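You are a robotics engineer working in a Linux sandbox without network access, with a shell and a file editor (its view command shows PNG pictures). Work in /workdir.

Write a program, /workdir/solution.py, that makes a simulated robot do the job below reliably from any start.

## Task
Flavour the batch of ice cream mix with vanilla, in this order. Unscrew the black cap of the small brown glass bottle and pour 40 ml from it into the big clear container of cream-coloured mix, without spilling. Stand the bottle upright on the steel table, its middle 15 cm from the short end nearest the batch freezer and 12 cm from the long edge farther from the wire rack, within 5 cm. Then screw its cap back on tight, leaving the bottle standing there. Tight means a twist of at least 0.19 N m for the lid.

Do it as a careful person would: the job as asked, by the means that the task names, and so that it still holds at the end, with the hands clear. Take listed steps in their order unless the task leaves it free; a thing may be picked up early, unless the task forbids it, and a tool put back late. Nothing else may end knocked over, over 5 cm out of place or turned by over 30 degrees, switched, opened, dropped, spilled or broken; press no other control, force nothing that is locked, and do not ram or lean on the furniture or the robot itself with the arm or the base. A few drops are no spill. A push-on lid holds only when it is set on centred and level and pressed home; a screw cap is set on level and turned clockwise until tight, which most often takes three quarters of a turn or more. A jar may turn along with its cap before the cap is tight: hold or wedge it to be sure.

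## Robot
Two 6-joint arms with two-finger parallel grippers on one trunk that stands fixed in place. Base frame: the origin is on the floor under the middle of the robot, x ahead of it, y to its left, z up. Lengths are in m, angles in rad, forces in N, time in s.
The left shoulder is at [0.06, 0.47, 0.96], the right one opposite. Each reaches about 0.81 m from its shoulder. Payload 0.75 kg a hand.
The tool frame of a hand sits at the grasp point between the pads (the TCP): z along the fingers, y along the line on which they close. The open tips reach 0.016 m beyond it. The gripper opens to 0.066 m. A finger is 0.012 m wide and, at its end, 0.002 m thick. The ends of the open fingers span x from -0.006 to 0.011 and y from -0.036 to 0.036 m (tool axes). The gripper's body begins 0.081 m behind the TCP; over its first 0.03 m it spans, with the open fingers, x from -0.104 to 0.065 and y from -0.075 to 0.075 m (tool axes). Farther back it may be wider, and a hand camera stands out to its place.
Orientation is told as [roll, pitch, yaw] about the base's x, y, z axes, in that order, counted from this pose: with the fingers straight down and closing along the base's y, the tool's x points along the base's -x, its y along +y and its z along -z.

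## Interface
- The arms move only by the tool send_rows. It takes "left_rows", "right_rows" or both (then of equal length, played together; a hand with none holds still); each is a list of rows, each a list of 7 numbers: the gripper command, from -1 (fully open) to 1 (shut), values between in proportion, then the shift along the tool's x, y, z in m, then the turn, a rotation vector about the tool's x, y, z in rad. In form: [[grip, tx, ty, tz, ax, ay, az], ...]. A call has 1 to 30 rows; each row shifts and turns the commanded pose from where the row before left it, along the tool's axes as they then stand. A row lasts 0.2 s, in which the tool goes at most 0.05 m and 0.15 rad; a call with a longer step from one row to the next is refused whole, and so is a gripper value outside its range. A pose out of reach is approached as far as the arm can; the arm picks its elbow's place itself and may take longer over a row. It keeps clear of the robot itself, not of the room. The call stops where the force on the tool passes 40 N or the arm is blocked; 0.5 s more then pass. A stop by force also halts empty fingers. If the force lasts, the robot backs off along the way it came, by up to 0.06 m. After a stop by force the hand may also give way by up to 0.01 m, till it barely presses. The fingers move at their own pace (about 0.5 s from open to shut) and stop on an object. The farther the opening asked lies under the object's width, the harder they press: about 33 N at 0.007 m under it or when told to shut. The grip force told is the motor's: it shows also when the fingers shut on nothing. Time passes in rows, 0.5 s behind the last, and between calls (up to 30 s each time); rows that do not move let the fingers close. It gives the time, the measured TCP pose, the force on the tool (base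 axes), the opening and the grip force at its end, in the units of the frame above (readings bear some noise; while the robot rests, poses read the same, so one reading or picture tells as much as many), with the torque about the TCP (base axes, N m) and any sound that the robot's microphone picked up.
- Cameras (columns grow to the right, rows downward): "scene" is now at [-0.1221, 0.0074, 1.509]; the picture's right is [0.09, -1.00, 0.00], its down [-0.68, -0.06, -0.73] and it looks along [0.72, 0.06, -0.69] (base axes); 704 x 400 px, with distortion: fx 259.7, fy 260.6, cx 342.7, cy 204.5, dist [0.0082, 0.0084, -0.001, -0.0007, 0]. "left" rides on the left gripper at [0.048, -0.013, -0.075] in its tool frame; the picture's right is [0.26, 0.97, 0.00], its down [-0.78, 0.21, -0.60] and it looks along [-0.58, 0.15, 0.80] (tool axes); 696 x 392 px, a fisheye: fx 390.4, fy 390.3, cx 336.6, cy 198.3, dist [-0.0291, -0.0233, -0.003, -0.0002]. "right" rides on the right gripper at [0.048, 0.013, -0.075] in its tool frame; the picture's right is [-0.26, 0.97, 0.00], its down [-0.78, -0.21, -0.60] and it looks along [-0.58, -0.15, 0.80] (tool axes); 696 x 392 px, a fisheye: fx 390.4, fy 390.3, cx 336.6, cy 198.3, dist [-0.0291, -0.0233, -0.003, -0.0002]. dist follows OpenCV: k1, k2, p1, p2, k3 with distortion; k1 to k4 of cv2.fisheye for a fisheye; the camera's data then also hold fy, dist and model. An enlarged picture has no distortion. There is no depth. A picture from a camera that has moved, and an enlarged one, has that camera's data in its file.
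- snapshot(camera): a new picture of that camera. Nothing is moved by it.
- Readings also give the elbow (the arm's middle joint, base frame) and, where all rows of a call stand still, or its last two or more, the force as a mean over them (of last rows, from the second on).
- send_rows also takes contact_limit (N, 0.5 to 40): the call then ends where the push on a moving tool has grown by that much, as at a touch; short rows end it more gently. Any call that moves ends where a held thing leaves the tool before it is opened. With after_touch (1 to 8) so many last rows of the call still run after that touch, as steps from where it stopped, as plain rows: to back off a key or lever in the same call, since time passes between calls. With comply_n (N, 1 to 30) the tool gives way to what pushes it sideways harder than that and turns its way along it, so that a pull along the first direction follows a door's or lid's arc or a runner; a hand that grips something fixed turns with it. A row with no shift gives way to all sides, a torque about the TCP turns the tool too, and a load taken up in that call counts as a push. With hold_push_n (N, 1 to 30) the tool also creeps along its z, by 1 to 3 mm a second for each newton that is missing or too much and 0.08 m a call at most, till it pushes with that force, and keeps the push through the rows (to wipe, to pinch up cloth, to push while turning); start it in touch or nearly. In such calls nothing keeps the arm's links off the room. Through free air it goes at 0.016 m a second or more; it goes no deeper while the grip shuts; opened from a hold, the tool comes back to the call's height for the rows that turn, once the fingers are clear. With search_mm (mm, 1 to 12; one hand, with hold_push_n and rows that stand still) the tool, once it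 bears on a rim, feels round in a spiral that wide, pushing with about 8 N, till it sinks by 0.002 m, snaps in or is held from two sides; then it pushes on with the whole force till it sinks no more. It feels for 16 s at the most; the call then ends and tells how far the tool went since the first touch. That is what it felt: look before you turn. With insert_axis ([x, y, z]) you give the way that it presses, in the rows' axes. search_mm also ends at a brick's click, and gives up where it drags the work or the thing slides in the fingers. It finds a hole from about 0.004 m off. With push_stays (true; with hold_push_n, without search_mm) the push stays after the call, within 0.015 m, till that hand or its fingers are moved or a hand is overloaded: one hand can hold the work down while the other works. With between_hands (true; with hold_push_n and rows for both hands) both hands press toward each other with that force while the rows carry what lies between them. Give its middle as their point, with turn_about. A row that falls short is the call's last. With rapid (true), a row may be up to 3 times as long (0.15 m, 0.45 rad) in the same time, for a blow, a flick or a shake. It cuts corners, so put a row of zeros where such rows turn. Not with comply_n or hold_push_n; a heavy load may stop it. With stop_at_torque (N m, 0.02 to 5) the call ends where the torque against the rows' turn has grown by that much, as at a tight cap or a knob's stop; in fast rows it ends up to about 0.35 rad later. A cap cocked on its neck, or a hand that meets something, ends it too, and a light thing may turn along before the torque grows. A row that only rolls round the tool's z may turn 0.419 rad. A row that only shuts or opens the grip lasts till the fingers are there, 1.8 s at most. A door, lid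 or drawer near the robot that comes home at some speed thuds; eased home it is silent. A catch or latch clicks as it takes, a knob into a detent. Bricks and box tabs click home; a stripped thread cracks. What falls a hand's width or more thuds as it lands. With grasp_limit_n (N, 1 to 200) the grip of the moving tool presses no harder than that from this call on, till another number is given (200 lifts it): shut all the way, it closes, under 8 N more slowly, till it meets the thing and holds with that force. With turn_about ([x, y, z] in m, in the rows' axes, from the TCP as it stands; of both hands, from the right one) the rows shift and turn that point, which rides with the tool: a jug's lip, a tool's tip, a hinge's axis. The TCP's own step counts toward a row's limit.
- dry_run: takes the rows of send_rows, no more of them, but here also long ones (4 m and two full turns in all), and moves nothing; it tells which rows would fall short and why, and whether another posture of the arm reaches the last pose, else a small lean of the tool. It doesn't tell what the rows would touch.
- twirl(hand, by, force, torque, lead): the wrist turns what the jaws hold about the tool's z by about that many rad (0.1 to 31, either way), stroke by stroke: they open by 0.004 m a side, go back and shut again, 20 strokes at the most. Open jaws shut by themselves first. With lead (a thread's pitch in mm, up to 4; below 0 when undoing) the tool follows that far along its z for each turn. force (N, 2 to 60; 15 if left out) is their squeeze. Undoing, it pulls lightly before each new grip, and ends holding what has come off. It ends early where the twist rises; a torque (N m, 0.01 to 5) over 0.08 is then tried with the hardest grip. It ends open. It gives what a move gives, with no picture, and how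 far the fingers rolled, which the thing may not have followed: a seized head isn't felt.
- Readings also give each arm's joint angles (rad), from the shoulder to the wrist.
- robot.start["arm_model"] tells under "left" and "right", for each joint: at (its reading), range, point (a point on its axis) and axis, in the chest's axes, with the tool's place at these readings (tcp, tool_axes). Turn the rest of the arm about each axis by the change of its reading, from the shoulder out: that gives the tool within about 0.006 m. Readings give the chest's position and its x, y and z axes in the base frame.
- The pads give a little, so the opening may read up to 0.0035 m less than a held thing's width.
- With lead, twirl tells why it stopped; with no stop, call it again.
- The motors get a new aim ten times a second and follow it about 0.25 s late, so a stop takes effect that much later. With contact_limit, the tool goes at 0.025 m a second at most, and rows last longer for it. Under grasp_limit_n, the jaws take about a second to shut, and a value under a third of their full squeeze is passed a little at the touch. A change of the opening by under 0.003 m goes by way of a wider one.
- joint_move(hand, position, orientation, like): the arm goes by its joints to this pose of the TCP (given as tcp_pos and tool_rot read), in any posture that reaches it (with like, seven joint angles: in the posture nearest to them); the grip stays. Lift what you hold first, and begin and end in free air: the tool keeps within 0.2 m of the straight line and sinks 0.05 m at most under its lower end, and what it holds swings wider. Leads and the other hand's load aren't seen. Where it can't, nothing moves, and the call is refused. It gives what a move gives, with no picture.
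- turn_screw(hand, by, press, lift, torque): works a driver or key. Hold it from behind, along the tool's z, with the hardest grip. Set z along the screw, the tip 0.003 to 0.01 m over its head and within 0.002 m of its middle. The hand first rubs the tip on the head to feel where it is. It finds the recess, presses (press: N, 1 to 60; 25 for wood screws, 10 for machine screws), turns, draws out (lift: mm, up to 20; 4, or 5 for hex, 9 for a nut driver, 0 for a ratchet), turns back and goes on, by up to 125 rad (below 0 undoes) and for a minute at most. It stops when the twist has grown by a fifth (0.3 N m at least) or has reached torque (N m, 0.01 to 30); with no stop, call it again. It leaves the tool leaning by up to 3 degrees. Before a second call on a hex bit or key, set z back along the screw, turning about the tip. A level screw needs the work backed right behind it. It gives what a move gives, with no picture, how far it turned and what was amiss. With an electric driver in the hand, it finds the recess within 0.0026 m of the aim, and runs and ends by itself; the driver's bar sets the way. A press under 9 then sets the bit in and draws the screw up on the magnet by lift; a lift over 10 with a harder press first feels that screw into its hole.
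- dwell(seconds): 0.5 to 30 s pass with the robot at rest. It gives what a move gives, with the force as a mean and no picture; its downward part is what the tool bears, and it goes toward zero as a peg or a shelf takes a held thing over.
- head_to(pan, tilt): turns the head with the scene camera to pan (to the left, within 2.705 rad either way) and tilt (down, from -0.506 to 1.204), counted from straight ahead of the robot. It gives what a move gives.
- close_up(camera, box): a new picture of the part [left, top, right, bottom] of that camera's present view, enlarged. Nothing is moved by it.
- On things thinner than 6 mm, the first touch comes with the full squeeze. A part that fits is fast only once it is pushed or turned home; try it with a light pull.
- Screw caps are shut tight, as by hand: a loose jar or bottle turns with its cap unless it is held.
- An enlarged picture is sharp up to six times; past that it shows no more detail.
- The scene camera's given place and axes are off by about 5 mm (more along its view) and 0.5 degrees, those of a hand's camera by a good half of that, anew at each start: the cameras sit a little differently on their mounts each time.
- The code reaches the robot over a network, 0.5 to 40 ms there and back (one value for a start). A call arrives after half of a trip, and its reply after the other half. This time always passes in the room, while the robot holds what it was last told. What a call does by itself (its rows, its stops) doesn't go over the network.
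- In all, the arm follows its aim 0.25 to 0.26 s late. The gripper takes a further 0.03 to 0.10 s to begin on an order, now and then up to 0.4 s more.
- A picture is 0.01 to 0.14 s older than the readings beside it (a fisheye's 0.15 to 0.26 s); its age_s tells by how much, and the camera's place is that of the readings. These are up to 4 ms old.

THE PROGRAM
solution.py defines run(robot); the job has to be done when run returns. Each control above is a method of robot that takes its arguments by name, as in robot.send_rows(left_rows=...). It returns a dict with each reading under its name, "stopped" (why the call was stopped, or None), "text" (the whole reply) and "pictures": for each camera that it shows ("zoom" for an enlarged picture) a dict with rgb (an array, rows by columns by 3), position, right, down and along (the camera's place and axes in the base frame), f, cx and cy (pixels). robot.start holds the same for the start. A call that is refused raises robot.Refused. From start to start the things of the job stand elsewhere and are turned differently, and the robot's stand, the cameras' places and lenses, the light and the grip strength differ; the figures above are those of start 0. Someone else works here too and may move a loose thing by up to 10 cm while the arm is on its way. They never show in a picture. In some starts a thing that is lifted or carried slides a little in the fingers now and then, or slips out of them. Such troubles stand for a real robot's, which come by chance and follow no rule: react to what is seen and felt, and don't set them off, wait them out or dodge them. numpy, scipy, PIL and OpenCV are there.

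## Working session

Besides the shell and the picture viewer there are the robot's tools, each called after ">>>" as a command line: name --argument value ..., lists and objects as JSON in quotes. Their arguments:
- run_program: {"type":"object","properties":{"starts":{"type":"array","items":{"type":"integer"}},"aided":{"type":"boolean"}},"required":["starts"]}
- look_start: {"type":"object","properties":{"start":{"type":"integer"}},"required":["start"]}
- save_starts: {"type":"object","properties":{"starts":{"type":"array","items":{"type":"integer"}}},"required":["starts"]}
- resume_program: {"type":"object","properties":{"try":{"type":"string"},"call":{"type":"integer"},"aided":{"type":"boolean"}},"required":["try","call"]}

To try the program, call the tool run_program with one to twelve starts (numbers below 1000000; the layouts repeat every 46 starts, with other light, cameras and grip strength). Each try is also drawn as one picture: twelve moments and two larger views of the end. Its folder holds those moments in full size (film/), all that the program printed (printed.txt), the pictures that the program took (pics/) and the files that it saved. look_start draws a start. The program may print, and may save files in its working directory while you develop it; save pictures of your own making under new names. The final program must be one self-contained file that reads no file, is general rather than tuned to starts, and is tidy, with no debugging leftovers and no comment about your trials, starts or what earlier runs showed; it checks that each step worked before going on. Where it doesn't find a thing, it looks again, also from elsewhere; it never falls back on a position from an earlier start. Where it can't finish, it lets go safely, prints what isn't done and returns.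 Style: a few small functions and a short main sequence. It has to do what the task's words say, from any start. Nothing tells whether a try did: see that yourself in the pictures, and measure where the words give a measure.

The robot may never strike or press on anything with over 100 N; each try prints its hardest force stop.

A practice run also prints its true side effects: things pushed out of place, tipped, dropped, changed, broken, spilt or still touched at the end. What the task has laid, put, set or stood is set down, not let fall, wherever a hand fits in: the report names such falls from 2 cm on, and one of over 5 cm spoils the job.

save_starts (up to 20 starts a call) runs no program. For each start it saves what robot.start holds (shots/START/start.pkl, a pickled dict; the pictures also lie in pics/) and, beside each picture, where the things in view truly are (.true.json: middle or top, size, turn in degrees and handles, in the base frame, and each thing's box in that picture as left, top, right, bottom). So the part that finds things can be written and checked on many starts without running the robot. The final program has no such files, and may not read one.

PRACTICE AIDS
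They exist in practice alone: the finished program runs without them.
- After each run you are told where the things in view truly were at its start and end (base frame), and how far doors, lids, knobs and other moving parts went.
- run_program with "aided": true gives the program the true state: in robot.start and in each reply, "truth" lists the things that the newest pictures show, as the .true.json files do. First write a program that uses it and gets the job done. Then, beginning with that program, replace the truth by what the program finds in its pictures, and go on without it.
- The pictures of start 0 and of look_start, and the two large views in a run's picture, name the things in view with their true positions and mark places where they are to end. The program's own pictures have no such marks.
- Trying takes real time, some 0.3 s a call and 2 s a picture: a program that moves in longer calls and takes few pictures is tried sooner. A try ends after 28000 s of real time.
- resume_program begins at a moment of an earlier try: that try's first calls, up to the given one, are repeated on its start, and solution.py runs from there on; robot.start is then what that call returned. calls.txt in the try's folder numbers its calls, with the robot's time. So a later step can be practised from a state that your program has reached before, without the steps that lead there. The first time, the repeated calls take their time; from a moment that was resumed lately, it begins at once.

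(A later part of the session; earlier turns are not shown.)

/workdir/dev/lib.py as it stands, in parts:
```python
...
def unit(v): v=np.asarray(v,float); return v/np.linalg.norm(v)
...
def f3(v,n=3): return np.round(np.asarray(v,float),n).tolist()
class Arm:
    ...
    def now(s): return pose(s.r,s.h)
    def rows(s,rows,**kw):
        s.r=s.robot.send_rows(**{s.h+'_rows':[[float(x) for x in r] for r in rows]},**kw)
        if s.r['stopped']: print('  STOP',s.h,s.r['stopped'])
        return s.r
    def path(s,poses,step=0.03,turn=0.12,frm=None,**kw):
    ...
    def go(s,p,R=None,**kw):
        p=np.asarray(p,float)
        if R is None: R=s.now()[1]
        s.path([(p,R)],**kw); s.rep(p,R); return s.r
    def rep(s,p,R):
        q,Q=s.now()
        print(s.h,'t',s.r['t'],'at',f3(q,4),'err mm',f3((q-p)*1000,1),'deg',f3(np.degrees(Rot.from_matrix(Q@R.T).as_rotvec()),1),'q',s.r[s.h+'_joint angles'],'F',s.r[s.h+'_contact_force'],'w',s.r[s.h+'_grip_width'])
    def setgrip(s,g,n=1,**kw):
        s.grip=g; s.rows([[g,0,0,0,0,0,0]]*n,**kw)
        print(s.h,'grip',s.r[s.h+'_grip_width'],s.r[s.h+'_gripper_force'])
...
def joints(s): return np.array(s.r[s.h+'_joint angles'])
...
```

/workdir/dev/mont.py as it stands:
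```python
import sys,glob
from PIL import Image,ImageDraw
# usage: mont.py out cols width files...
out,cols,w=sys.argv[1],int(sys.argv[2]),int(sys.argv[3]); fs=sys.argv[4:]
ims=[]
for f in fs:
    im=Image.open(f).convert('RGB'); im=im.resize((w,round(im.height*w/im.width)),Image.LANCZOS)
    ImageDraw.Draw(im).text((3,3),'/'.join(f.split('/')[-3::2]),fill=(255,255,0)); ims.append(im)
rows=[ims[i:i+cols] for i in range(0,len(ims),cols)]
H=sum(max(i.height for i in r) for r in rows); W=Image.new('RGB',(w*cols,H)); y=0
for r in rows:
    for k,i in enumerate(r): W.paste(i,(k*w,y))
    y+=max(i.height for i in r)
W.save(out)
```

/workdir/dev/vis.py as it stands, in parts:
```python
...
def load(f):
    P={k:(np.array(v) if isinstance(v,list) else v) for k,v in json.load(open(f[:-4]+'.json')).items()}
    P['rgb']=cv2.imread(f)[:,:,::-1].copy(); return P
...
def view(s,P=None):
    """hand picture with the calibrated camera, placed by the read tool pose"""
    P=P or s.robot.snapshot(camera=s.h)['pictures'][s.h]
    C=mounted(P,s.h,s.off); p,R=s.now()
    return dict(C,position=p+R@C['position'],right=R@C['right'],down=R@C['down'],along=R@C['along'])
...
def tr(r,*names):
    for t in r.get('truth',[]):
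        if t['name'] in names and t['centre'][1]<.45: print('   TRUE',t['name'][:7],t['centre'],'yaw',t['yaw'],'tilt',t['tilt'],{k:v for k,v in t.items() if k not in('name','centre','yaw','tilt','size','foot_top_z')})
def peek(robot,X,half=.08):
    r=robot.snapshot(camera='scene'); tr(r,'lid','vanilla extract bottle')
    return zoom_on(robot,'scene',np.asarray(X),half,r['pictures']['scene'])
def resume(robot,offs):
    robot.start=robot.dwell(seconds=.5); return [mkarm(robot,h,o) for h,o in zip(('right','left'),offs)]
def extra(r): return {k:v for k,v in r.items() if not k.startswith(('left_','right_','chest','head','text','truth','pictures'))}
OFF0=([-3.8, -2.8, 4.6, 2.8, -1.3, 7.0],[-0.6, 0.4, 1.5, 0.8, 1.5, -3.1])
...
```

View /workdir/pics/m17.png

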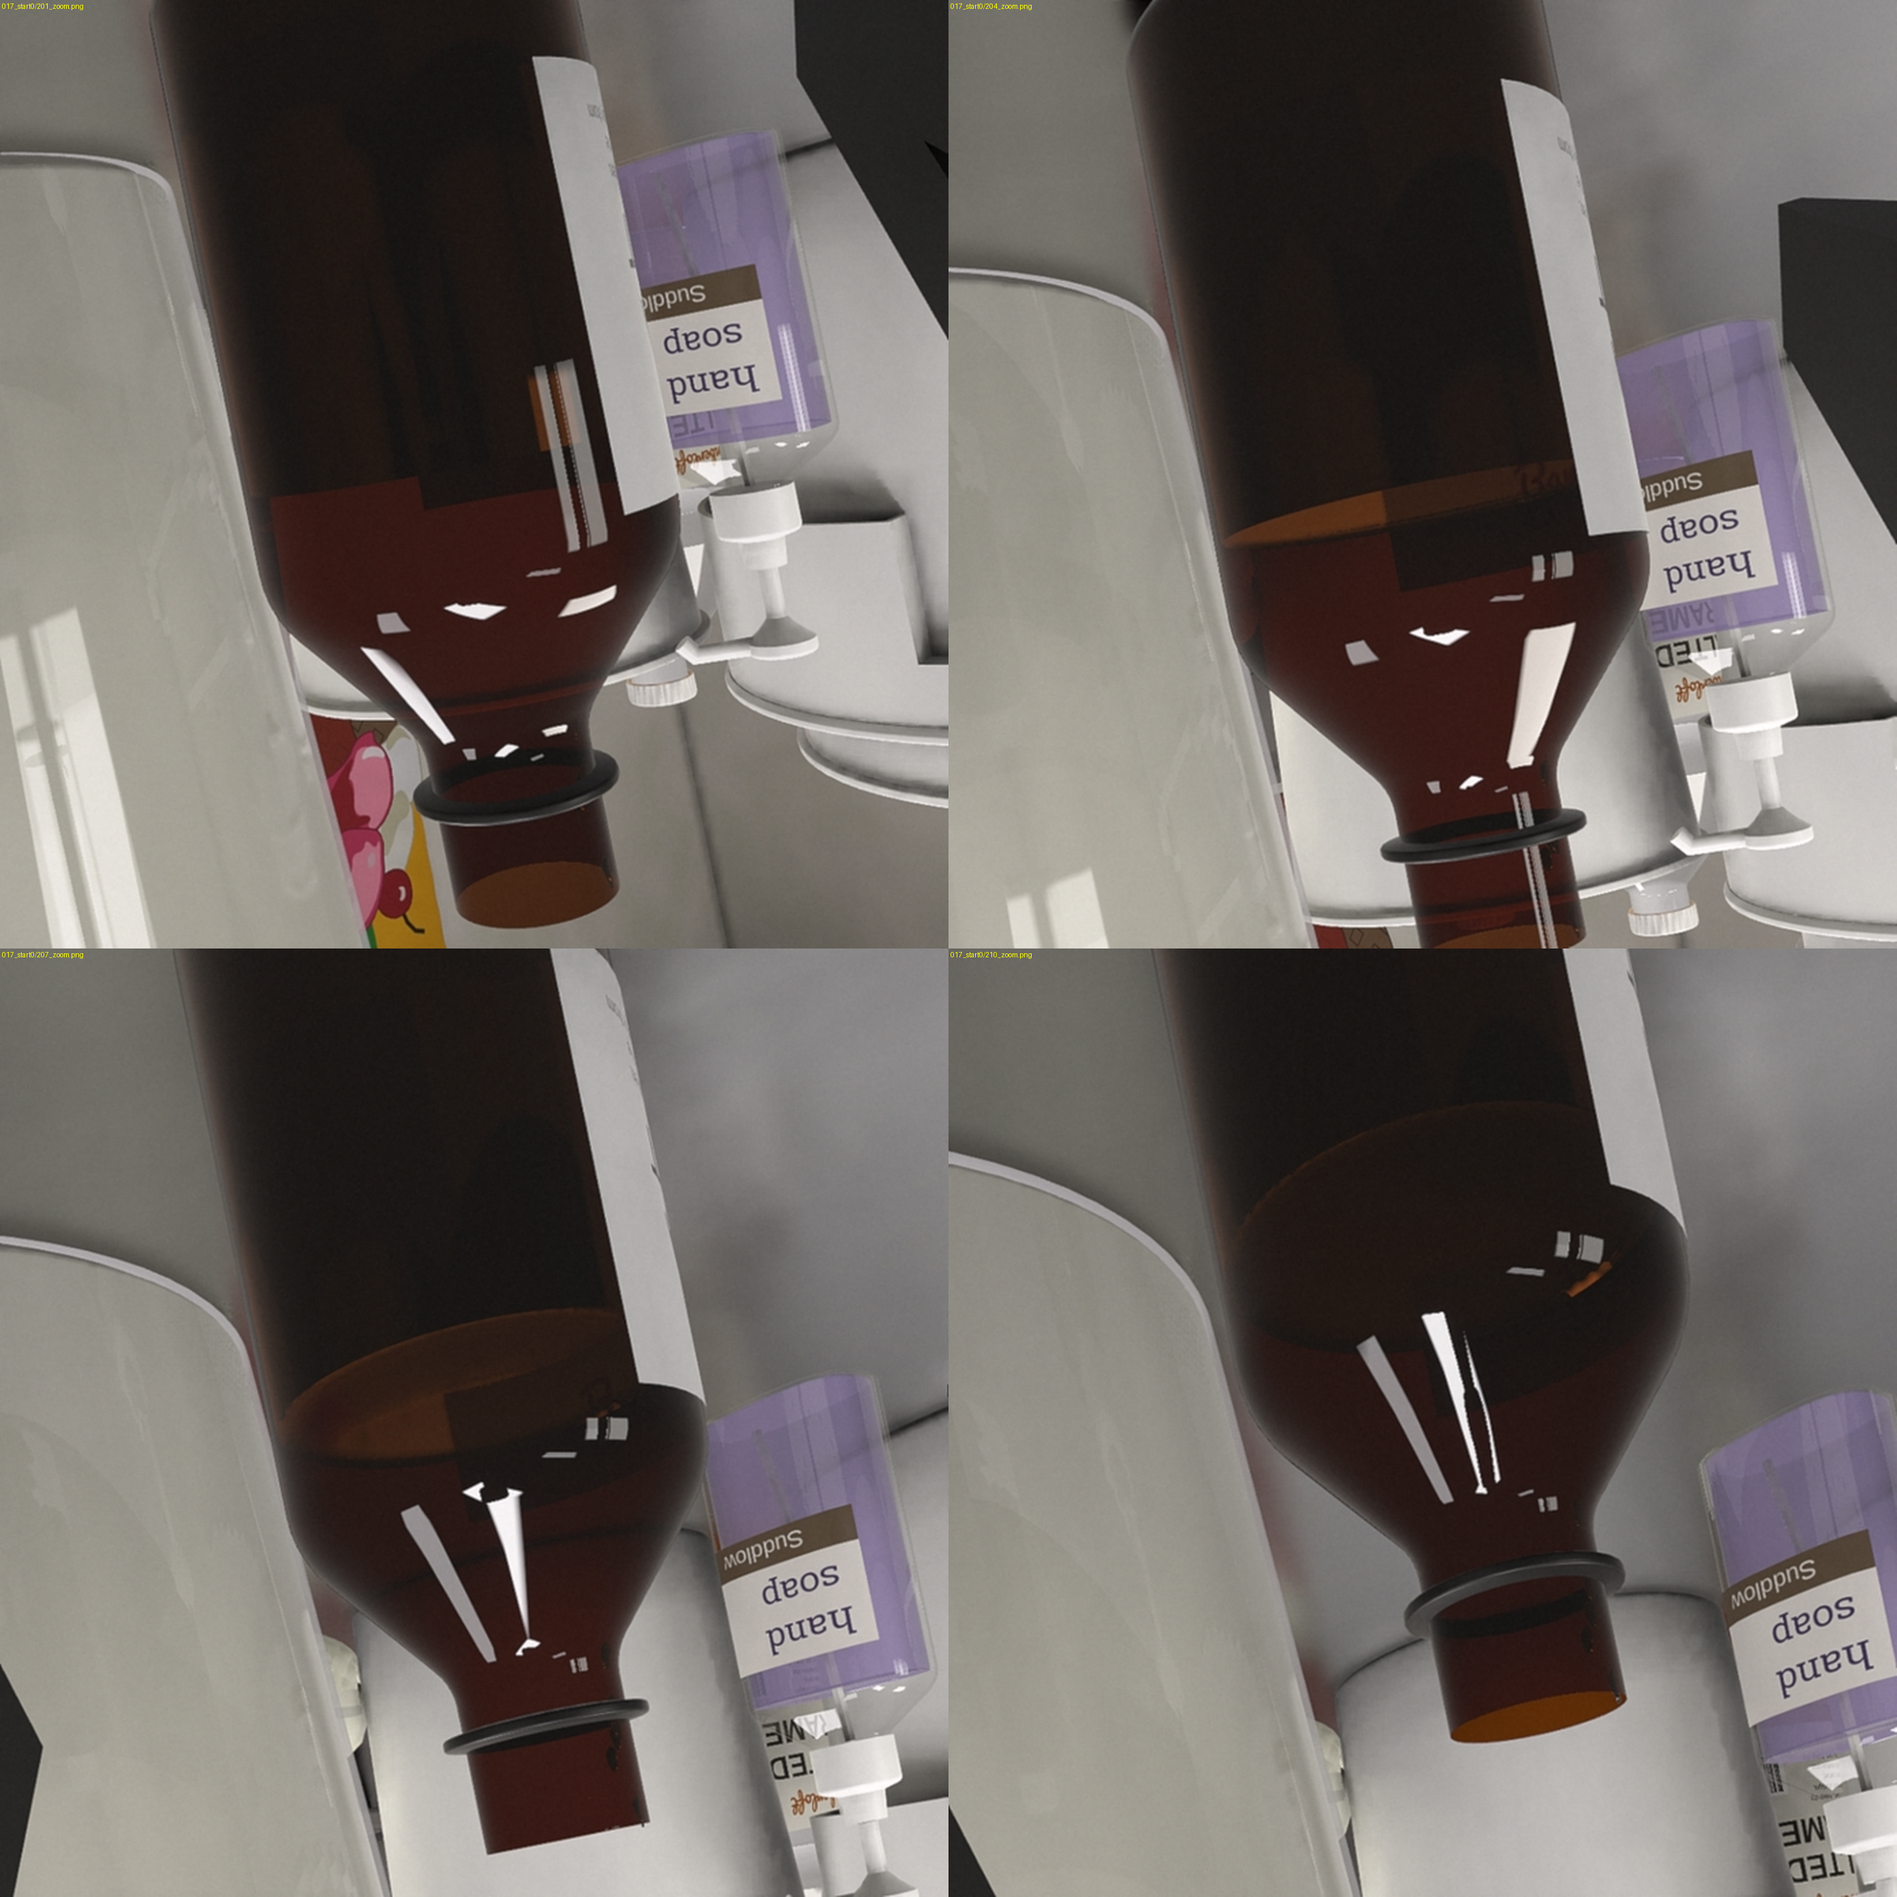

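View /workdir/start0/pics/000_scene.png

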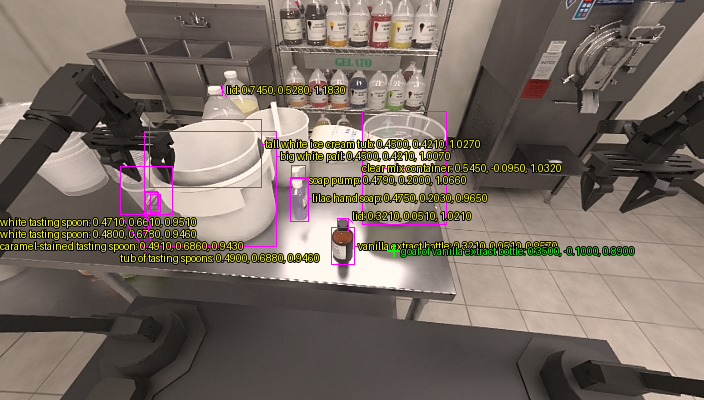

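```bash
cd /workdir; python3 - <<'E'
import json
for i in range(34):
    T=json.load(open(f'shots/{i}/pics/000_scene.true.json'))['things']
    g=lambda n:[t for t in T if t['name']==n][0]
    b,c,p=g('vanilla extract bottle'),g('clear mix container'),g('big white pail')
    print(i,b['centre'][:2],b['yaw'],'| cont',c['centre'][:2],c['yaw'],'| pail',p['centre'][:2],p['yaw'])
E
cat > solution.py <<'E'
import sys; sys.path.insert(0,'/workdir/dev')
from vis import *
def run(robot):
    R,L=resume(robot,OFF0); R.grip=1; L.grip=1
    p,G=R.now(); R.rep(p,G)
    robot.head_to(pan=-.15,tilt=.45)
    for a in (0,-.5,-.5):
        if a: R.rows([[1,0,0,0,0,0,a/4]]*4)
        R.r=robot.dwell(seconds=1)
        R.view(); peek(robot,p,.09)
E
```

```text
0 [0.321, 0.051] -145.0 | cont [0.545, -0.095] 95.0 | pail [0.45, 0.421] -20.0
1 [0.32, -0.126] -124.0 | cont [0.563, -0.253] -171.0 | pail [0.45, 0.321] -20.0
2 [0.341, 0.038] -92.0 | cont [0.568, -0.102] 88.0 | pail [0.5, 0.321] -20.0
3 [0.292, -0.087] -60.0 | cont [0.577, -0.121] 2.0 | pail [0.45, 0.321] -20.0
4 [0.3, 0.229] -139.0 | cont [0.572, 0.122] 146.0 | pail [0.45, 0.571] -20.0Traceback (most recent call last):
  File "<stdin>", line 5, in <module>
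  File "<stdin>", line 4, in <lambda>
IndexError: list index out of range
```

>>> resume_program --try "016_start0" --call 141 --aided true

```text
start 0: the program ran to its end; ended at 132 s after 16 calls; force stops 0; side effects: vanilla extract tipped; vanilla extract is still touched; vanilla extract/cap is still touched; picture: runs/018_start0/film.png
truly, at the start (base frame, m): vanilla extract bottle middle [0.321, 0.051, 0.957], turned -145.0 degrees; clear mix container middle [0.545, -0.095, 1.032], turned 95.0 degrees; big white pail middle [0.45, 0.421, 1.007], turned -20.0 degrees; tall white ice cream tub middle [0.45, 0.421, 1.027], turned -90.0 degrees; white tasting spoon middle [0.471, 0.661, 0.951], turned -50.0 degrees; soap pump middle [0.479, 0.2, 1.066], slid to -0.0 (shut 0.0, open 0.013); white tasting spoon middle [0.48, 0.678, 0.946], turned -58.0 degrees; caramel-stained tasting spoon middle [0.491, 0.686, 0.943], turned -66.0 degrees; tub of tasting spoons middle [0.49, 0.688, 0.946], turned -90.0 degrees; lilac hand soap middle [0.475, 0.203, 0.965], turned 2.0 degrees; lid middle [0.321, 0.051, 1.021], turned -145.0 degrees; lid middle [0.745, 0.528, 1.183], turned -80.0 degrees
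truly, at the end (base frame, m): vanilla extract bottle middle [0.572, -0.178, 1.266], turned -156.0 degrees; clear mix container middle [0.545, -0.095, 1.032], turned 95.0 degrees; prep table right end top [0.61, 0.43, 0.89], turned -90.0 degrees; lid middle [0.249, 0.198, 1.144], turned -173.0 degrees; soap pump middle [0.479, 0.2, 1.066], slid to -0.0 (shut 0.0, open 0.013); lilac hand soap middle [0.475, 0.203, 0.965], turned 2.0 degrees; big white pail middle [0.45, 0.421, 1.007], turned -20.0 degrees; tall white ice cream tub middle [0.45, 0.421, 1.027], turned -90.0 degrees
truly, parts that move: soap pump slides from 0 (shut) to 13 (open) mm: -0 at the start, -0 to -0 on the way, -0 at the end
right t 123.1 at [0.5742, -0.1775, 1.2665] err mm [0.0, 0.0, 0.0] deg [0.0, 0.0, 0.0] q [0.518, 0.145, 0.0, 1.227, -0.009, 0.408, 0.002] F [-9.9, -5.7, -9.6] w 0.0549
   TRUE vanilla [0.573, -0.18, 1.269] yaw -178.0 tilt 1 {}
   TRUE lid [0.249, 0.198, 1.144] yaw -173.0 tilt 3 {}
   TRUE vanilla [0.572, -0.179, 1.268] yaw -169.0 tilt 29 {}
   TRUE lid [0.249, 0.198, 1.144] yaw -173.0 tilt 3 {}
   TRUE vanilla [0.572, -0.178, 1.266] yaw -156.0 tilt 56 {}
   TRUE lid [0.249, 0.198, 1.144] yaw -173.0 tilt 3 {}
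```

```bash
cd /workdir; python3 - <<'E'
import json
for i in range(34):
    T=json.load(open(f'shots/{i}/pics/000_scene.true.json'))['things']
    g=lambda n:([t for t in T if t['name']==n]+[dict(centre=[0,0],yaw=None)])[0]
    b,c,p=g('vanilla extract bottle'),g('clear mix container'),g('big white pail')
    print(i,b['centre'][:2],b['yaw'],'| cont',c['centre'][:2],c['yaw'],'| pail',p['centre'][:2],p['yaw'])
E
d=$(./last); ls $d/pics; python3 dev/mont.py pics/m18.png 2 700 $(ls $d/pics/*_right.png $d/pics/*_zoom.png | sort | tail -6)
```

```text
0 [0.321, 0.051] -145.0 | cont [0.545, -0.095] 95.0 | pail [0.45, 0.421] -20.0
1 [0.32, -0.126] -124.0 | cont [0.563, -0.253] -171.0 | pail [0.45, 0.321] -20.0
2 [0.341, 0.038] -92.0 | cont [0.568, -0.102] 88.0 | pail [0.5, 0.321] -20.0
3 [0.292, -0.087] -60.0 | cont [0.577, -0.121] 2.0 | pail [0.45, 0.321] -20.0
4 [0.3, 0.229] -139.0 | cont [0.572, 0.122] 146.0 | pail [0.45, 0.571] -20.0
5 [0.491, 0.037] -3.0 | cont [0.633, -0.23] 127.0 | pail [0, 0] None
6 [0.404, 0.088] 174.0 | cont [0.569, 0.136] 0.0 | pail [0.45, 0.571] -20.0
7 [0.292, 0.114] 11.0 | cont [0.583, 0.162] -109.0 | pail [0.45, 0.571] -20.0
8 [0.362, -0.08] 112.0 | cont [0.583, -0.132] -35.0 | pail [0.45, 0.321] -20.0
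9 [0.376, 0.058] 1.0 | cont [0.593, 0.157] 103.0 | pail [0.45, 0.571] -20.0
10 [0.272, 0.191] -57.0 | cont [0.577, 0.143] -114.0 | pail [0.45, 0.571] -20.0
11 [0.28, -0.031] -74.0 | cont [0.564, -0.188] 153.0 | pail [0.45, 0.271] -20.0
12 [0.298, 0.185] -5.0 | cont [0.58, 0.168] -73.0 | pail [0.45, 0.571] -20.0
13 [0.567, 0.132] 35.0 | cont [0.629, -0.188] 20.0 | pail [0, 0] None
14 [0.274, 0.233] -84.0 | cont [0.557, 0.175] 105.0 | pail [0.45, 0.571] -20.0
15 [0.332, -0.116] -67.0 | cont [0.582, -0.209] 176.0 | pail [0.45, 0.321] -20.0
16 [0.316, -0.06] 66.0 | cont [0.582, -0.219] 92.0 | pail [0.5, 0.371] -20.0
17 [0.38, 0.068] -79.0 | cont [0.577, -0.174] 16.0 | pail [0.456, 0.373] -23.0
18 [0.485, 0.028] 144.0 | cont [0.632, -0.211] 134.0 | pail [0, 0] None
19 [0.328, -0.174] -153.0 | cont [0.57, -0.126] -16.0 | pail [0.45, 0.321] -20.0
20 [0.285, -0.062] 27.0 | cont [0.595, -0.176] -159.0 | pail [0.45, 0.271] -20.0
21 [0.317, 0.157] 81.0 | cont [0.625, 0.192] 22.0 | pail [0.5, 0.621] -20.0
22 [0.458, 0.02] 129.0 | cont [0.6, -0.207] 177.0 | pail [0, 0] None
23 [0.274, 0.168] 134.0 | cont [0.595, 0.228] -8.0 | pail [0.45, 0.671] -20.0
24 [0.302, -0.052] 58.0 | cont [0.555, -0.156] -178.0 | pail [0.45, 0.371] -20.0
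25 [0.293, 0.202] -20.0 | cont [0.57, 0.165] -7.0 | pail [0.45, 0.571] -20.0
26 [0.379, -0.046] 160.0 | cont [0.58, -0.143] 102.0 | pail [0.45, 0.271] -20.0
27 [0.324, -0.007] -13.0 | cont [0.608, -0.251] 5.0 | pail [0.45, 0.321] -20.0
28 [0.357, 0.1] -173.0 | cont [0.569, 0.16] -15.0 | pail [0.45, 0.571] -20.0
29 [0.309, 0.12] 165.0 | cont [0.573, -0.123] -114.0 | pail [0.45, 0.371] -20.0
30 [0.336, 0.001] 73.0 | cont [0.578, -0.163] 177.0 | pail [0.45, 0.271] -20.0
31 [0.374, -0.185] 5.0 | cont [0.627, -0.294] -14.0 | pail [0, 0] None
32 [0.325, 0.228] 142.0 | cont [0.56, 0.144] -18.0 | pail [0.45, 0.571] -20.0
33 [0.496, 0.082] 95.0 | cont [0.619, -0.209] -145.0 | pail [0, 0] None
167_zoom.json
167_zoom.png
171_right.json
171_right.png
172_scene.json
172_scene.png
173_zoom.json
173_zoom.png
176_right.json
176_right.png
177_scene.json
177_scene.png
178_zoom.json
178_zoom.png
181_right.json
181_right.png
182_scene.json
182_scene.png
183_zoom.json
183_zoom.png
```

View /workdir/pics/m18.png

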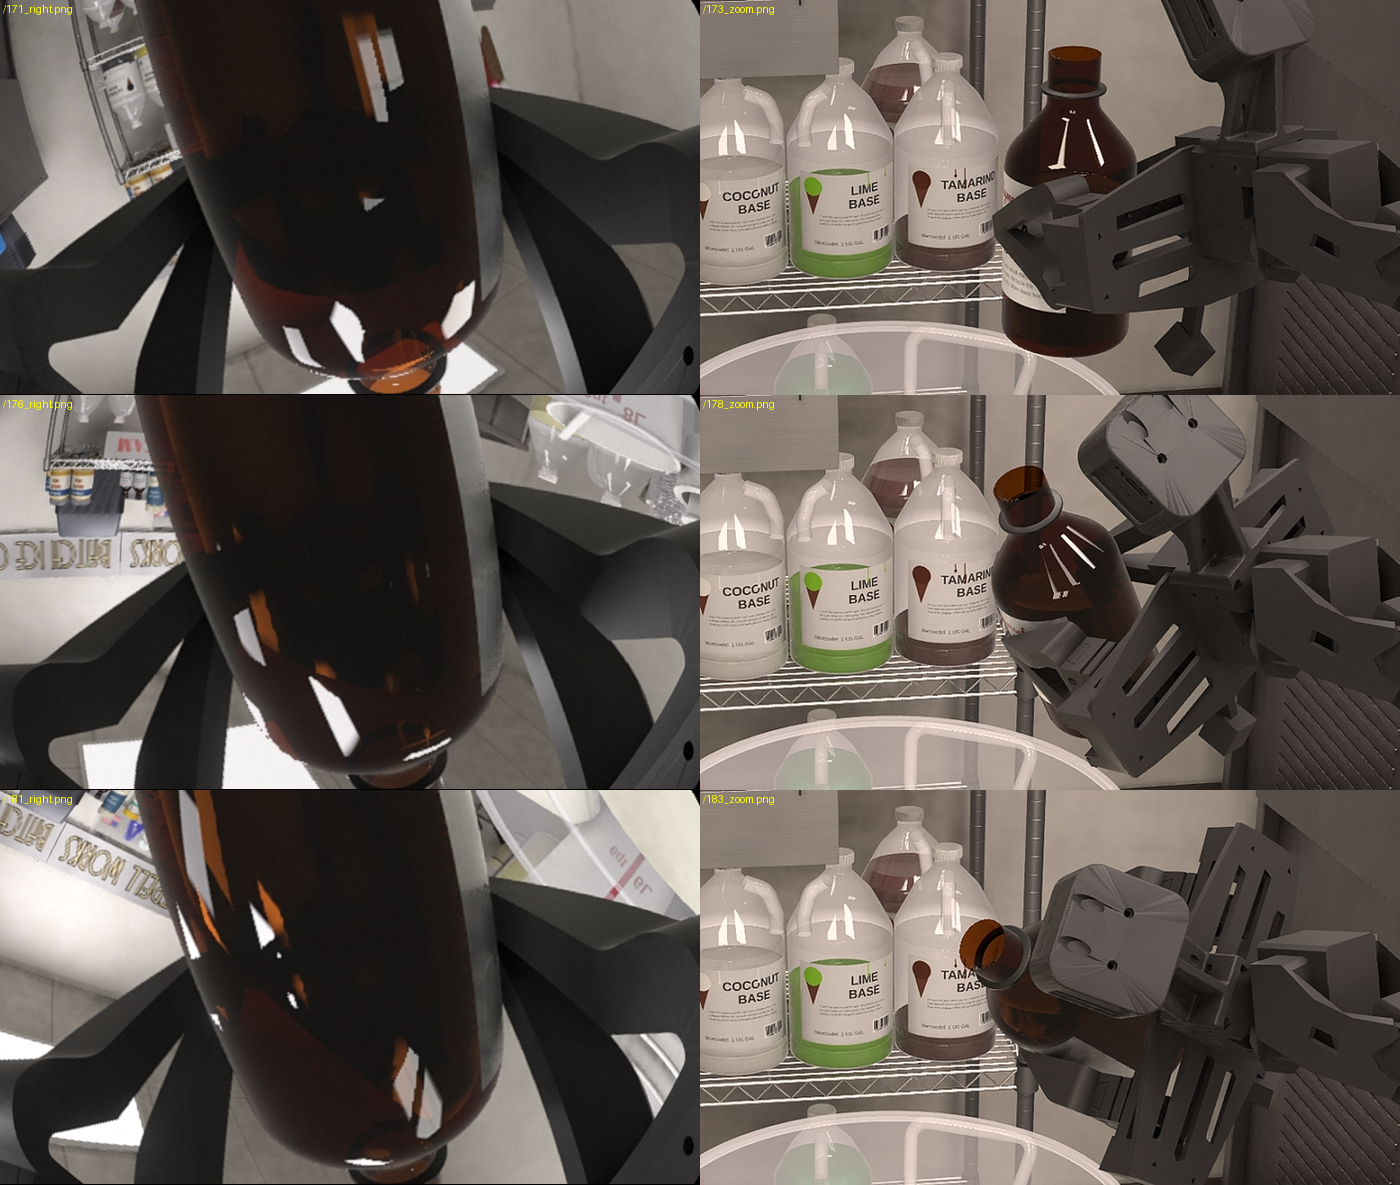

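```bash
cd /workdir; cat > solution.py <<'E'
import sys; sys.path.insert(0,'/workdir/dev')
from vis import *
def show(L,robot,t=True):
    print(f3(L.now()[0],4),'q7',L.joints()[6],'F',L.r['left_contact_force'],'T',L.r['left_wrist_torque'],'w',L.r['left_grip_width'],'RT',L.r['right_wrist_torque'],{k:v for k,v in extra(L.r).items() if 'allow' not in k})
    if t: tr(robot.snapshot(camera='scene'),'lid','vanilla extract bottle')
def run(robot):
    R,L=resume(robot,OFF0); R.grip=1; L.grip=1
    show(L,robot)
    L.rows([[1,0,0,0,0,0,0]]*15,hold_push_n=6); show(L,robot); print(L.r['text'][-900:])
    L.rows([[1,0,0,0,0,0,0]]*10,hold_push_n=6); show(L,robot)
    for i in range(8):
        L.rows([[1,0,0,0,0,0,.12]]*6,hold_push_n=6,stop_at_torque=.25); show(L,robot)
        if L.r['stopped']: print(L.r['text'][:600]); break
E
```

```text
(no output)
```

>>> resume_program --try "015_start0" --call 81 --aided true

```text
start 0: the program ran to its end; ended at 78 s after 20 calls; force stops 0; side effects: vanilla extract is still touched; vanilla extract/cap is still touched; picture: runs/019_start0/film.png
truly, at the start (base frame, m): vanilla extract bottle middle [0.321, 0.051, 0.957], turned -145.0 degrees; clear mix container middle [0.545, -0.095, 1.032], turned 95.0 degrees; big white pail middle [0.45, 0.421, 1.007], turned -20.0 degrees; tall white ice cream tub middle [0.45, 0.421, 1.027], turned -90.0 degrees; white tasting spoon middle [0.471, 0.661, 0.951], turned -50.0 degrees; soap pump middle [0.479, 0.2, 1.066], slid to -0.0 (shut 0.0, open 0.013); white tasting spoon middle [0.48, 0.678, 0.946], turned -58.0 degrees; caramel-stained tasting spoon middle [0.491, 0.686, 0.943], turned -66.0 degrees; tub of tasting spoons middle [0.49, 0.688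, 0.946], turned -90.0 degrees; lilac hand soap middle [0.475, 0.203, 0.965], turned 2.0 degrees; lid middle [0.321, 0.051, 1.021], turned -145.0 degrees; lid middle [0.745, 0.528, 1.183], turned -80.0 degrees
truly, at the end (base frame, m): vanilla extract bottle middle [0.322, 0.048, 0.958], turned -145.0 degrees; clear mix container middle [0.545, -0.095, 1.032], turned 95.0 degrees; lid middle [0.322, 0.048, 1.021], turned -83.0 degrees; lilac hand soap middle [0.475, 0.203, 0.965], turned 2.0 degrees; soap pump middle [0.479, 0.2, 1.066], slid to -0.0 (shut 0.0, open 0.013); big white pail middle [0.45, 0.421, 1.007], turned -20.0 degrees; tall white ice cream tub middle [0.45, 0.421, 1.027], turned -90.0 degrees
truly, parts that move: soap pump slides from 0 (shut) to 13 (open) mm: -0 at the start, -0 to -0 on the way, -0 at the end
 0 {}
   TRUE lid [0.321, 0.048, 1.024] yaw 147.0 tilt 0 {}
[0.3224, 0.0529, 1.0239] q7 1.454 F [4.8, -11.1, 24.0] T [0.65, 0.43, 0.09] w 0.027 RT [0.05, -0.1, 0.04] {'stopped': None, 't': 68.7}
   TRUE vanilla [0.321, 0.048, 0.957] yaw -145.0 tilt 0 {}
   TRUE lid [0.321, 0.048, 1.023] yaw 105.0 tilt 0 {}
[0.3238, 0.0534, 1.0234] q7 0.737 F [5.6, -8.0, 24.0] T [0.31, 0.38, 0.04] w 0.027 RT [-0.07, 0.02, -0.02] {'stopped': None, 't': 70.5}
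   TRUE vanilla [0.322, 0.048, 0.958] yaw -145.0 tilt 0 {}
   TRUE lid [0.322, 0.047, 1.023] yaw 64.0 tilt 0 {}
[0.3245, 0.0538, 1.0226] q7 0.023 F [-3.7, 6.7, 11.1] T [-0.51, 0.2, 0.1] w 0.0269 RT [0.06, -0.01, -0.11] {'stopped': None, 't': 72.2}
   TRUE vanilla [0.322, 0.047, 0.958] yaw -145.0 tilt 1 {}
   TRUE lid [0.322, 0.047, 1.022] yaw 23.0 tilt 1 {}
[0.3245, 0.0542, 1.0219] q7 -0.702 F [1.6, -2.3, 15.4] T [0.16, 0.58, 0.05] w 0.0269 RT [0.02, -0.08, -0.12] {'stopped': None, 't': 74.0}
   TRUE vanilla [0.322, 0.048, 0.958] yaw -145.0 tilt 1 {}
   TRUE lid [0.321, 0.047, 1.022] yaw -19.0 tilt 1 {}
[0.3256, 0.0538, 1.0208] q7 -1.419 F [-9.5, 14.8, 3.5] T [-0.41, -0.09, 0.16] w 0.0269 RT [0.05, -0.12, -0.1] {'stopped': None, 't': 75.9}
   TRUE vanilla [0.322, 0.048, 0.958] yaw -145.0 tilt 1 {}
   TRUE lid [0.321, 0.047, 1.021] yaw -60.0 tilt 1 {}
  STOP left stopped in row 5 (left hand): the torque grew by the amount asked; the commanded pose is now the measured one
[0.3263, 0.0536, 1.0195] q7 -1.901 F [6.5, -7.7, 6.4] T [0.33, 0.09, -0.34] w 0.027 RT [-0.5, 0.39, 0.21] {'stopped': 'stopped in row 5 (left hand): the torque grew by the amount asked; the commanded pose is now the measured one', 't': 77.7, 'stopped in row 5 (left hand)': 'the torque grew by the amount asked; the commanded pose is now the measured one'}
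   TRUE vanilla [0.322, 0.048, 0.958] yaw -145.0 tilt 0 {}
   TRUE lid [0.322, 0.048, 1.021] yaw -83.0 tilt 0 {}
t: 77.7
left_tcp_pos: [0.3263, 0.0536, 1.0195]
left_tool_rot: [0.026, 0.011, -2.903]
left_contact_force: [6.5, -7.7, 6.4]
left_wrist_torque: [0.33, 0.09, -0.34]
left_grip_width: 0.027
left_gripper_force: 33.1
left_joint angles: [1.002, 0.471, 0.0, 1.037, -0.002, 1.606, -1.901]
left_elbow: [0.162, 0.3112, 1.2001]
right_tcp_pos: [0.3217, 0.0513, 0.9543]
right_tool_rot: [0.029, -1.361, 1.075]
right_contact_force: [1.4, 2.2, 3.7]
right_wrist_torque: [-0.5, 0.39, 0.21]
right_grip_width: 0.055
right_gripper_force: 32.7
right_joint angles: [1.105, 0.422, 0.0, 1.941, 0.0, -0.583, 0.005]
right_elbow: [
```

```bash
cd /workdir; cat $(./last)/printed.txt
```

```text
[0.3252, 0.053, 1.0389] q7 2.889 F [1.4, -1.1, 5.9] T [0.16, 0.0, 0.0] w 0.0269 RT [0.1, -0.07, -0.01] {'stopped': None, 't': 58.8}
   TRUE vanilla [0.321, 0.049, 0.958] yaw -145.0 tilt 1 {}
   TRUE lid [0.322, 0.05, 1.037] yaw -172.0 tilt 3 {}
[0.325, 0.0526, 1.0257] q7 2.89 F [-6.7, 10.5, 0.8] T [-0.27, -0.37, 0.0] w 0.0269 RT [-0.01, 0.09, -0.05] {'stopped': None, 't': 62.4}
   TRUE vanilla [0.321, 0.049, 0.958] yaw -145.0 tilt 0 {}
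   TRUE lid [0.321, 0.049, 1.024] yaw -172.0 tilt 0 {}
_tcp_pos: [0.325, 0.0526, 1.0257]
left_tool_rot: [-0.004, 0.016, 1.885]
left_contact_force: [-6.7, 10.5, 0.8]
left_mean force: [3.57, -5.76, 11.69]
left_wrist_torque: [-0.27, -0.37, 0.0]
left_grip_width: 0.0269
left_gripper_force: 32.9
left_joint angles: [1.005, 0.485, 0.0, 0.993, 0.0, 1.646, 2.89]
left_elbow: [0.1632, 0.3069, 1.198]
right_tcp_pos: [0.3208, 0.0524, 0.9545]
right_tool_rot: [0.049, -1.363, 1.059]
right_contact_force: [0.2, 0.5, 0.0]
right_mean force: [1.15, 1.1, -0.03]
right_wrist_torque: [-0.01, 0.09, -0.05]
right_grip_width: 0.055
right_gripper_force: 32.5
right_joint angles: [1.107, 0.422, 0.0, 1.939, -0.002, -0.583, 0.01]
right_elbow: [0.1391, -0.3111, 1.2089]
left joints allow a turn about the tool's z of: [5.934, -0.175]
chest position: [-0.0001, 0.0003, 0.96]
chest axes: [[1.0, 0.0, 0.0001], [0.0, 1.0, 0.0001], [-0.0001, -0.0001, 1.0]]
head pan, tilt: [0.087, 0.756]
[0.3249, 0.0523, 1.0254] q7 2.89 F [7.1, -13.7, 22.4] T [0.39, 0.1, 0.01] w 0.0269 RT [0.11, -0.02, -0.02] {'stopped': None, 't': 65.0}
   TRUE vanilla [0.321, 0.048, 0.958] yaw -145.0 tilt 0 {}
   TRUE lid [0.321, 0.048, 1.024] yaw -172.0 tilt 0 {}
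[0.3234, 0.0523, 1.0245] q7 2.18 F [7.6, -11.6, 25.0] T [0.38, 0.57, 0.1] w 0.0269 RT [0.07, -0.08, -0.07] {'stopped': None, 't': 66.8}
   TRUE vanilla [0.321, 0.048, 0.957] yaw -145.0 tilt 0 {}
   TRUE lid [0.321, 0.048, 1.024] yaw 147.0 tilt 0 {}
[0.3224, 0.0529, 1.0239] q7 1.454 F [4.8, -11.1, 24.0] T [0.65, 0.43, 0.09] w 0.027 RT [0.05, -0.1, 0.04] {'stopped': None, 't': 68.7}
   TRUE vanilla [0.321, 0.048, 0.957] yaw -145.0 tilt 0 {}
   TRUE lid [0.321, 0.048, 1.023] yaw 105.0 tilt 0 {}
[0.3238, 0.0534, 1.0234] q7 0.737 F [5.6, -8.0, 24.0] T [0.31, 0.38, 0.04] w 0.027 RT [-0.07, 0.02, -0.02] {'stopped': None, 't': 70.5}
   TRUE vanilla [0.322, 0.048, 0.958] yaw -145.0 tilt 0 {}
   TRUE lid [0.322, 0.047, 1.023] yaw 64.0 tilt 0 {}
[0.3245, 0.0538, 1.0226] q7 0.023 F [-3.7, 6.7, 11.1] T [-0.51, 0.2, 0.1] w 0.0269 RT [0.06, -0.01, -0.11] {'stopped': None, 't': 72.2}
   TRUE vanilla [0.322, 0.047, 0.958] yaw -145.0 tilt 1 {}
   TRUE lid [0.322, 0.047, 1.022] yaw 23.0 tilt 1 {}
[0.3245, 0.0542, 1.0219] q7 -0.702 F [1.6, -2.3, 15.4] T [0.16, 0.58, 0.05] w 0.0269 RT [0.02, -0.08, -0.12] {'stopped': None, 't': 74.0}
   TRUE vanilla [0.322, 0.048, 0.958] yaw -145.0 tilt 1 {}
   TRUE lid [0.321, 0.047, 1.022] yaw -19.0 tilt 1 {}
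[0.3256, 0.0538, 1.0208] q7 -1.419 F [-9.5, 14.8, 3.5] T [-0.41, -0.09, 0.16] w 0.0269 RT [0.05, -0.12, -0.1] {'stopped': None, 't': 75.9}
   TRUE vanilla [0.322, 0.048, 0.958] yaw -145.0 tilt 1 {}
   TRUE lid [0.321, 0.047, 1.021] yaw -60.0 tilt 1 {}
  STOP left stopped in row 5 (left hand): the torque grew by the amount asked; the commanded pose is now the measured one
[0.3263, 0.0536, 1.0195] q7 -1.901 F [6.5, -7.7, 6.4] T [0.33, 0.09, -0.34] w 0.027 RT [-0.5, 0.39, 0.21] {'stopped': 'stopped in row 5 (left hand): the torque grew by the amount asked; the commanded pose is now the measured one', 't': 77.7, 'stopped in row 5 (left hand)': 'the torque grew by the amount asked; the commanded pose is now the measured one'}
   TRUE vanilla [0.322, 0.048, 0.958] yaw -145.0 tilt 0 {}
   TRUE lid [0.322, 0.048, 1.021] yaw -83.0 tilt 0 {}
t: 77.7
left_tcp_pos: [0.3263, 0.0536, 1.0195]
left_tool_rot: [0.026, 0.011, -2.903]
left_contact_force: [6.5, -7.7, 6.4]
left_wrist_torque: [0.33, 0.09, -0.34]
left_grip_width: 0.027
left_gripper_force: 33.1
left_joint angles: [1.002, 0.471, 0.0, 1.037, -0.002, 1.606, -1.901]
left_elbow: [0.162, 0.3112, 1.2001]
right_tcp_pos: [0.3217, 0.0513, 0.9543]
right_tool_rot: [0.029, -1.361, 1.075]
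right_contact_force: [1.4, 2.2, 3.7]
right_wrist_torque: [-0.5, 0.39, 0.21]
right_grip_width: 0.055
right_gripper_force: 32.7
right_joint angles: [1.105, 0.422, 0.0, 1.941, 0.0, -0.583, 0.005]
right_elbow: [
```

```bash
cd /workdir; cat > solution.py <<'E'
import sys; sys.path.insert(0,'/workdir/dev')
from vis import *
def show(L,robot,t=True):
    print(f3(L.now()[0],4),'q7',L.joints()[6],'F',L.r['left_contact_force'],'T',L.r['left_wrist_torque'],'w',L.r['left_grip_width'],L.r['stopped'])
    if t: tr(robot.snapshot(camera='scene'),'lid','vanilla extract bottle')
def run(robot):
    R,L=resume(robot,OFF0); R.grip=1; L.grip=1
    R.setgrip(-1,2); p,G=R.now(); R.go(p-unit(G[:,2]*[1,1,0])*.1)
    show(L,robot)
    L.rows([[1,0,0,0,0,0,0]]*15,hold_push_n=6); show(L,robot)
    for i in range(8):
        L.rows([[1,0,0,0,0,0,.12]]*6,hold_push_n=6 if i<2 else 22,stop_at_torque=.25); show(L,robot)
        if L.r['stopped']: break
    for i in range(3):
        L.r=robot.dwell(seconds=1); show(L,robot,0)
    for i in range(5):
        L.rows([[1,0,0,0,0,0,.02]]*3,hold_push_n=22); show(L,robot)
E
```

```text
(no output)
```

>>> resume_program --try "015_start0" --call 81 --aided true

```text
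start 0: the program ran to its end; ended at 85 s after 29 calls; force stops 1, the hardest at 40 N; side effects: vanilla extract/cap is still touched; picture: runs/020_start0/film.png
truly, at the start (base frame, m): vanilla extract bottle middle [0.321, 0.051, 0.957], turned -145.0 degrees; clear mix container middle [0.545, -0.095, 1.032], turned 95.0 degrees; big white pail middle [0.45, 0.421, 1.007], turned -20.0 degrees; tall white ice cream tub middle [0.45, 0.421, 1.027], turned -90.0 degrees; white tasting spoon middle [0.471, 0.661, 0.951], turned -50.0 degrees; soap pump middle [0.479, 0.2, 1.066], slid to -0.0 (shut 0.0, open 0.013); white tasting spoon middle [0.48, 0.678, 0.946], turned -58.0 degrees; caramel-stained tasting spoon middle [0.491, 0.686, 0.943], turned -66.0 degrees; tub of tasting spoons middle [0.49, 0.688, 0.946], turned -90.0 degrees; lilac hand soap middle [0.475, 0.203, 0.965], turned 2.0 degrees; lid middle [0.321, 0.051, 1.021], turned -145.0 degrees; lid middle [0.745, 0.528, 1.183], turned -80.0 degrees
truly, at the end (base frame, m): vanilla extract bottle middle [0.326, 0.039, 0.958], turned -151.0 degrees; clear mix container middle [0.545, -0.095, 1.032], turned 95.0 degrees; lid middle [0.326, 0.039, 1.022], turned -17.0 degrees; soap pump middle [0.479, 0.2, 1.066], slid to -0.0 (shut 0.0, open 0.013); lilac hand soap middle [0.475, 0.203, 0.965], turned 2.0 degrees; big white pail middle [0.45, 0.421, 1.007], turned -20.0 degrees; tall white ice cream tub middle [0.45, 0.421, 1.027], turned -90.0 degrees
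truly, parts that move: soap pump slides from 0 (shut) to 13 (open) mm: -0 at the start, -0 to -0 on the way, -0 at the end
7] yaw -145.0 tilt 0 {}
   TRUE lid [0.32, 0.047, 1.024] yaw 147.0 tilt 0 {}
[0.3222, 0.0517, 1.0242] q7 1.459 F [-10.4, 15.6, -2.6] T [-0.39, -0.2, 0.04] w 0.027 None
   TRUE vanilla [0.321, 0.047, 0.958] yaw -145.0 tilt 0 {}
   TRUE lid [0.321, 0.047, 1.023] yaw 105.0 tilt 0 {}
[0.3233, 0.0516, 1.023] q7 0.735 F [0.7, -4.1, 25.7] T [0.12, 0.0, 0.08] w 0.027 None
   TRUE vanilla [0.322, 0.046, 0.957] yaw -146.0 tilt 0 {}
   TRUE lid [0.322, 0.045, 1.023] yaw 63.0 tilt 0 {}
[0.3248, 0.0514, 1.0215] q7 0.016 F [5.8, -11.3, 36.3] T [0.14, 0.31, 0.08] w 0.0269 None
   TRUE vanilla [0.323, 0.044, 0.958] yaw -147.0 tilt 0 {}
   TRUE lid [0.323, 0.044, 1.022] yaw 22.0 tilt 0 {}
  STOP left stopped in row 5 (left hand): the force on the tool passed its limit at 40 N (the readings are from after the stop); the commanded pose is now the measured one
[0.3252, 0.0517, 1.0206] q7 -0.384 F [-8.3, 12.6, -8.2] T [-0.48, -0.2, -0.07] w 0.0269 stopped in row 5 (left hand): the force on the tool passed its limit at 40 N (the readings are from after the stop); the commanded pose is now the measured one
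   TRUE vanilla [0.323, 0.045, 0.958] yaw -145.0 tilt 0 {}
   TRUE lid [0.323, 0.044, 1.022] yaw -1.0 tilt 0 {}
[0.3251, 0.052, 1.0207] q7 -0.382 F [-7.6, 11.9, -9.0] T [-0.36, -0.11, -0.04] w 0.0269 None
[0.3252, 0.052, 1.0207] q7 -0.382 F [-6.5, 10.6, -7.1] T [-0.33, -0.13, -0.05] w 0.0269 None
[0.3252, 0.0519, 1.0207] q7 -0.382 F [-6.0, 9.1, -6.2] T [-0.28, -0.12, -0.01] w 0.0269 None
[0.3264, 0.0492, 1.02] q7 -0.428 F [8.7, -11.8, 21.3] T [0.34, 0.43, 0.1] w 0.0269 None
   TRUE vanilla [0.324, 0.042, 0.958] yaw -147.0 tilt 0 {}
   TRUE lid [0.324, 0.042, 1.022] yaw -3.0 tilt 0 {}
[0.3275, 0.0487, 1.0198] q7 -0.489 F [5.2, -8.3, 25.1] T [0.22, 0.49, 0.08] w 0.0269 None
   TRUE vanilla [0.325, 0.041, 0.957] yaw -149.0 tilt 0 {}
   TRUE lid [0.325, 0.041, 1.022] yaw -6.0 tilt 0 {}
[0.3279, 0.0478, 1.0193] q7 -0.546 F [4.9, -7.8, 29.4] T [-0.03, 0.36, 0.06] w 0.0269 None
   TRUE vanilla [0.325, 0.04, 0.958] yaw -150.0 tilt 0 {}
   TRUE lid [0.325, 0.04, 1.022] yaw -10.0 tilt 0 {}
[0.329, 0.047, 1.0189] q7 -0.609 F [8.3, -11.1, 35.2] T [0.16, 0.35, 0.07] w 0.0267 None
   TRUE vanilla [0.326, 0.039, 0.958] yaw -151.0 tilt 0 {}
   TRUE lid [0.326, 0.039, 1.022] yaw -13.0 tilt 0 {}
[0.3292, 0.0469, 1.0187] q7 -0.67 F [6.3, -8.5, 31.3] T [0.05, 0.37, 0.09] w 0.0269 None
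   TRUE vanilla [0.326, 0.039, 0.958] yaw -151.0 tilt 0 {}
   TRUE lid [0.326, 0.039, 1.022] yaw -17.0 tilt 0 {}
```

```bash
cd /workdir; cat $(./last)/printed.txt | head -40
```

```text
right grip 0.0659 0.0
right t 61.3 at [0.2765, -0.033, 0.9509] err mm [0.7, 3.7, -4.0] deg [-0.6, 0.3, 0.2] q [1.112, 0.213, 0.0, 2.321, 0.0, -0.745, 0.005] F [5.4, 11.9, -7.1] w 0.0659
[0.3252, 0.053, 1.0389] q7 2.889 F [1.4, -1.1, 5.9] T [0.16, 0.0, 0.0] w 0.0269 None
   TRUE vanilla [0.321, 0.048, 0.957] yaw -145.0 tilt 0 {}
   TRUE lid [0.322, 0.05, 1.036] yaw -172.0 tilt 3 {}
[0.3244, 0.0513, 1.0254] q7 2.89 F [4.1, -5.7, 9.4] T [-0.19, -0.27, -0.01] w 0.0269 None
   TRUE vanilla [0.321, 0.047, 0.958] yaw -145.0 tilt 0 {}
   TRUE lid [0.321, 0.047, 1.024] yaw -172.0 tilt 0 {}
[0.3227, 0.0507, 1.0248] q7 2.178 F [5.8, -11.9, 16.7] T [0.01, 0.47, 0.08] w 0.0269 None
   TRUE vanilla [0.321, 0.047, 0.957] yaw -145.0 tilt 0 {}
   TRUE lid [0.32, 0.047, 1.024] yaw 147.0 tilt 0 {}
[0.3222, 0.0517, 1.0242] q7 1.459 F [-10.4, 15.6, -2.6] T [-0.39, -0.2, 0.04] w 0.027 None
   TRUE vanilla [0.321, 0.047, 0.958] yaw -145.0 tilt 0 {}
   TRUE lid [0.321, 0.047, 1.023] yaw 105.0 tilt 0 {}
[0.3233, 0.0516, 1.023] q7 0.735 F [0.7, -4.1, 25.7] T [0.12, 0.0, 0.08] w 0.027 None
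   TRUE vanilla [0.322, 0.046, 0.957] yaw -146.0 tilt 0 {}
   TRUE lid [0.322, 0.045, 1.023] yaw 63.0 tilt 0 {}
[0.3248, 0.0514, 1.0215] q7 0.016 F [5.8, -11.3, 36.3] T [0.14, 0.31, 0.08] w 0.0269 None
   TRUE vanilla [0.323, 0.044, 0.958] yaw -147.0 tilt 0 {}
   TRUE lid [0.323, 0.044, 1.022] yaw 22.0 tilt 0 {}
  STOP left stopped in row 5 (left hand): the force on the tool passed its limit at 40 N (the readings are from after the stop); the commanded pose is now the measured one
[0.3252, 0.0517, 1.0206] q7 -0.384 F [-8.3, 12.6, -8.2] T [-0.48, -0.2, -0.07] w 0.0269 stopped in row 5 (left hand): the force on the tool passed its limit at 40 N (the readings are from after the stop); the commanded pose is now the measured one
   TRUE vanilla [0.323, 0.045, 0.958] yaw -145.0 tilt 0 {}
   TRUE lid [0.323, 0.044, 1.022] yaw -1.0 tilt 0 {}
[0.3251, 0.052, 1.0207] q7 -0.382 F [-7.6, 11.9, -9.0] T [-0.36, -0.11, -0.04] w 0.0269 None
[0.3252, 0.052, 1.0207] q7 -0.382 F [-6.5, 10.6, -7.1] T [-0.33, -0.13, -0.05] w 0.0269 None
[0.3252, 0.0519, 1.0207] q7 -0.382 F [-6.0, 9.1, -6.2] T [-0.28, -0.12, -0.01] w 0.0269 None
[0.3264, 0.0492, 1.02] q7 -0.428 F [8.7, -11.8, 21.3] T [0.34, 0.43, 0.1] w 0.0269 None
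   TRUE vanilla [0.324, 0.042, 0.958] yaw -147.0 tilt 0 {}
   TRUE lid [0.324, 0.042, 1.022] yaw -3.0 tilt 0 {}
[0.3275, 0.0487, 1.0198] q7 -0.489 F [5.2, -8.3, 25.1] T [0.22, 0.49, 0.08] w 0.0269 None
   TRUE vanilla [0.325, 0.041, 0.957] yaw -149.0 tilt 0 {}
   TRUE lid [0.325, 0.041, 1.022] yaw -6.0 tilt 0 {}
[0.3279, 0.0478, 1.0193] q7 -0.546 F [4.9, -7.8, 29.4] T [-0.03, 0.36, 0.06] w 0.0269 None
   TRUE vanilla [0.325, 0.04, 0.958] yaw -150.0 tilt 0 {}
   TRUE lid [0.325, 0.04, 1.022] yaw -10.0 tilt 0 {}
[0.329, 0.047, 1.0189] q7 -0.609 F [8.3, -11.1, 35.2] T [0.16, 0.35, 0.07] w 0.0267 None
   TRUE vanilla [0.326, 0.039, 0.958] yaw -151.0 tilt 0 {}
   TRUE lid [0.326, 0.039, 1.022] yaw -13.0 tilt 0 {}
[0.3292, 0.0469, 1.0187] q7 -0.67 F [6.3, -8.5, 31.3] T [0.05, 0.37, 0.09] w 0.0269 None
```

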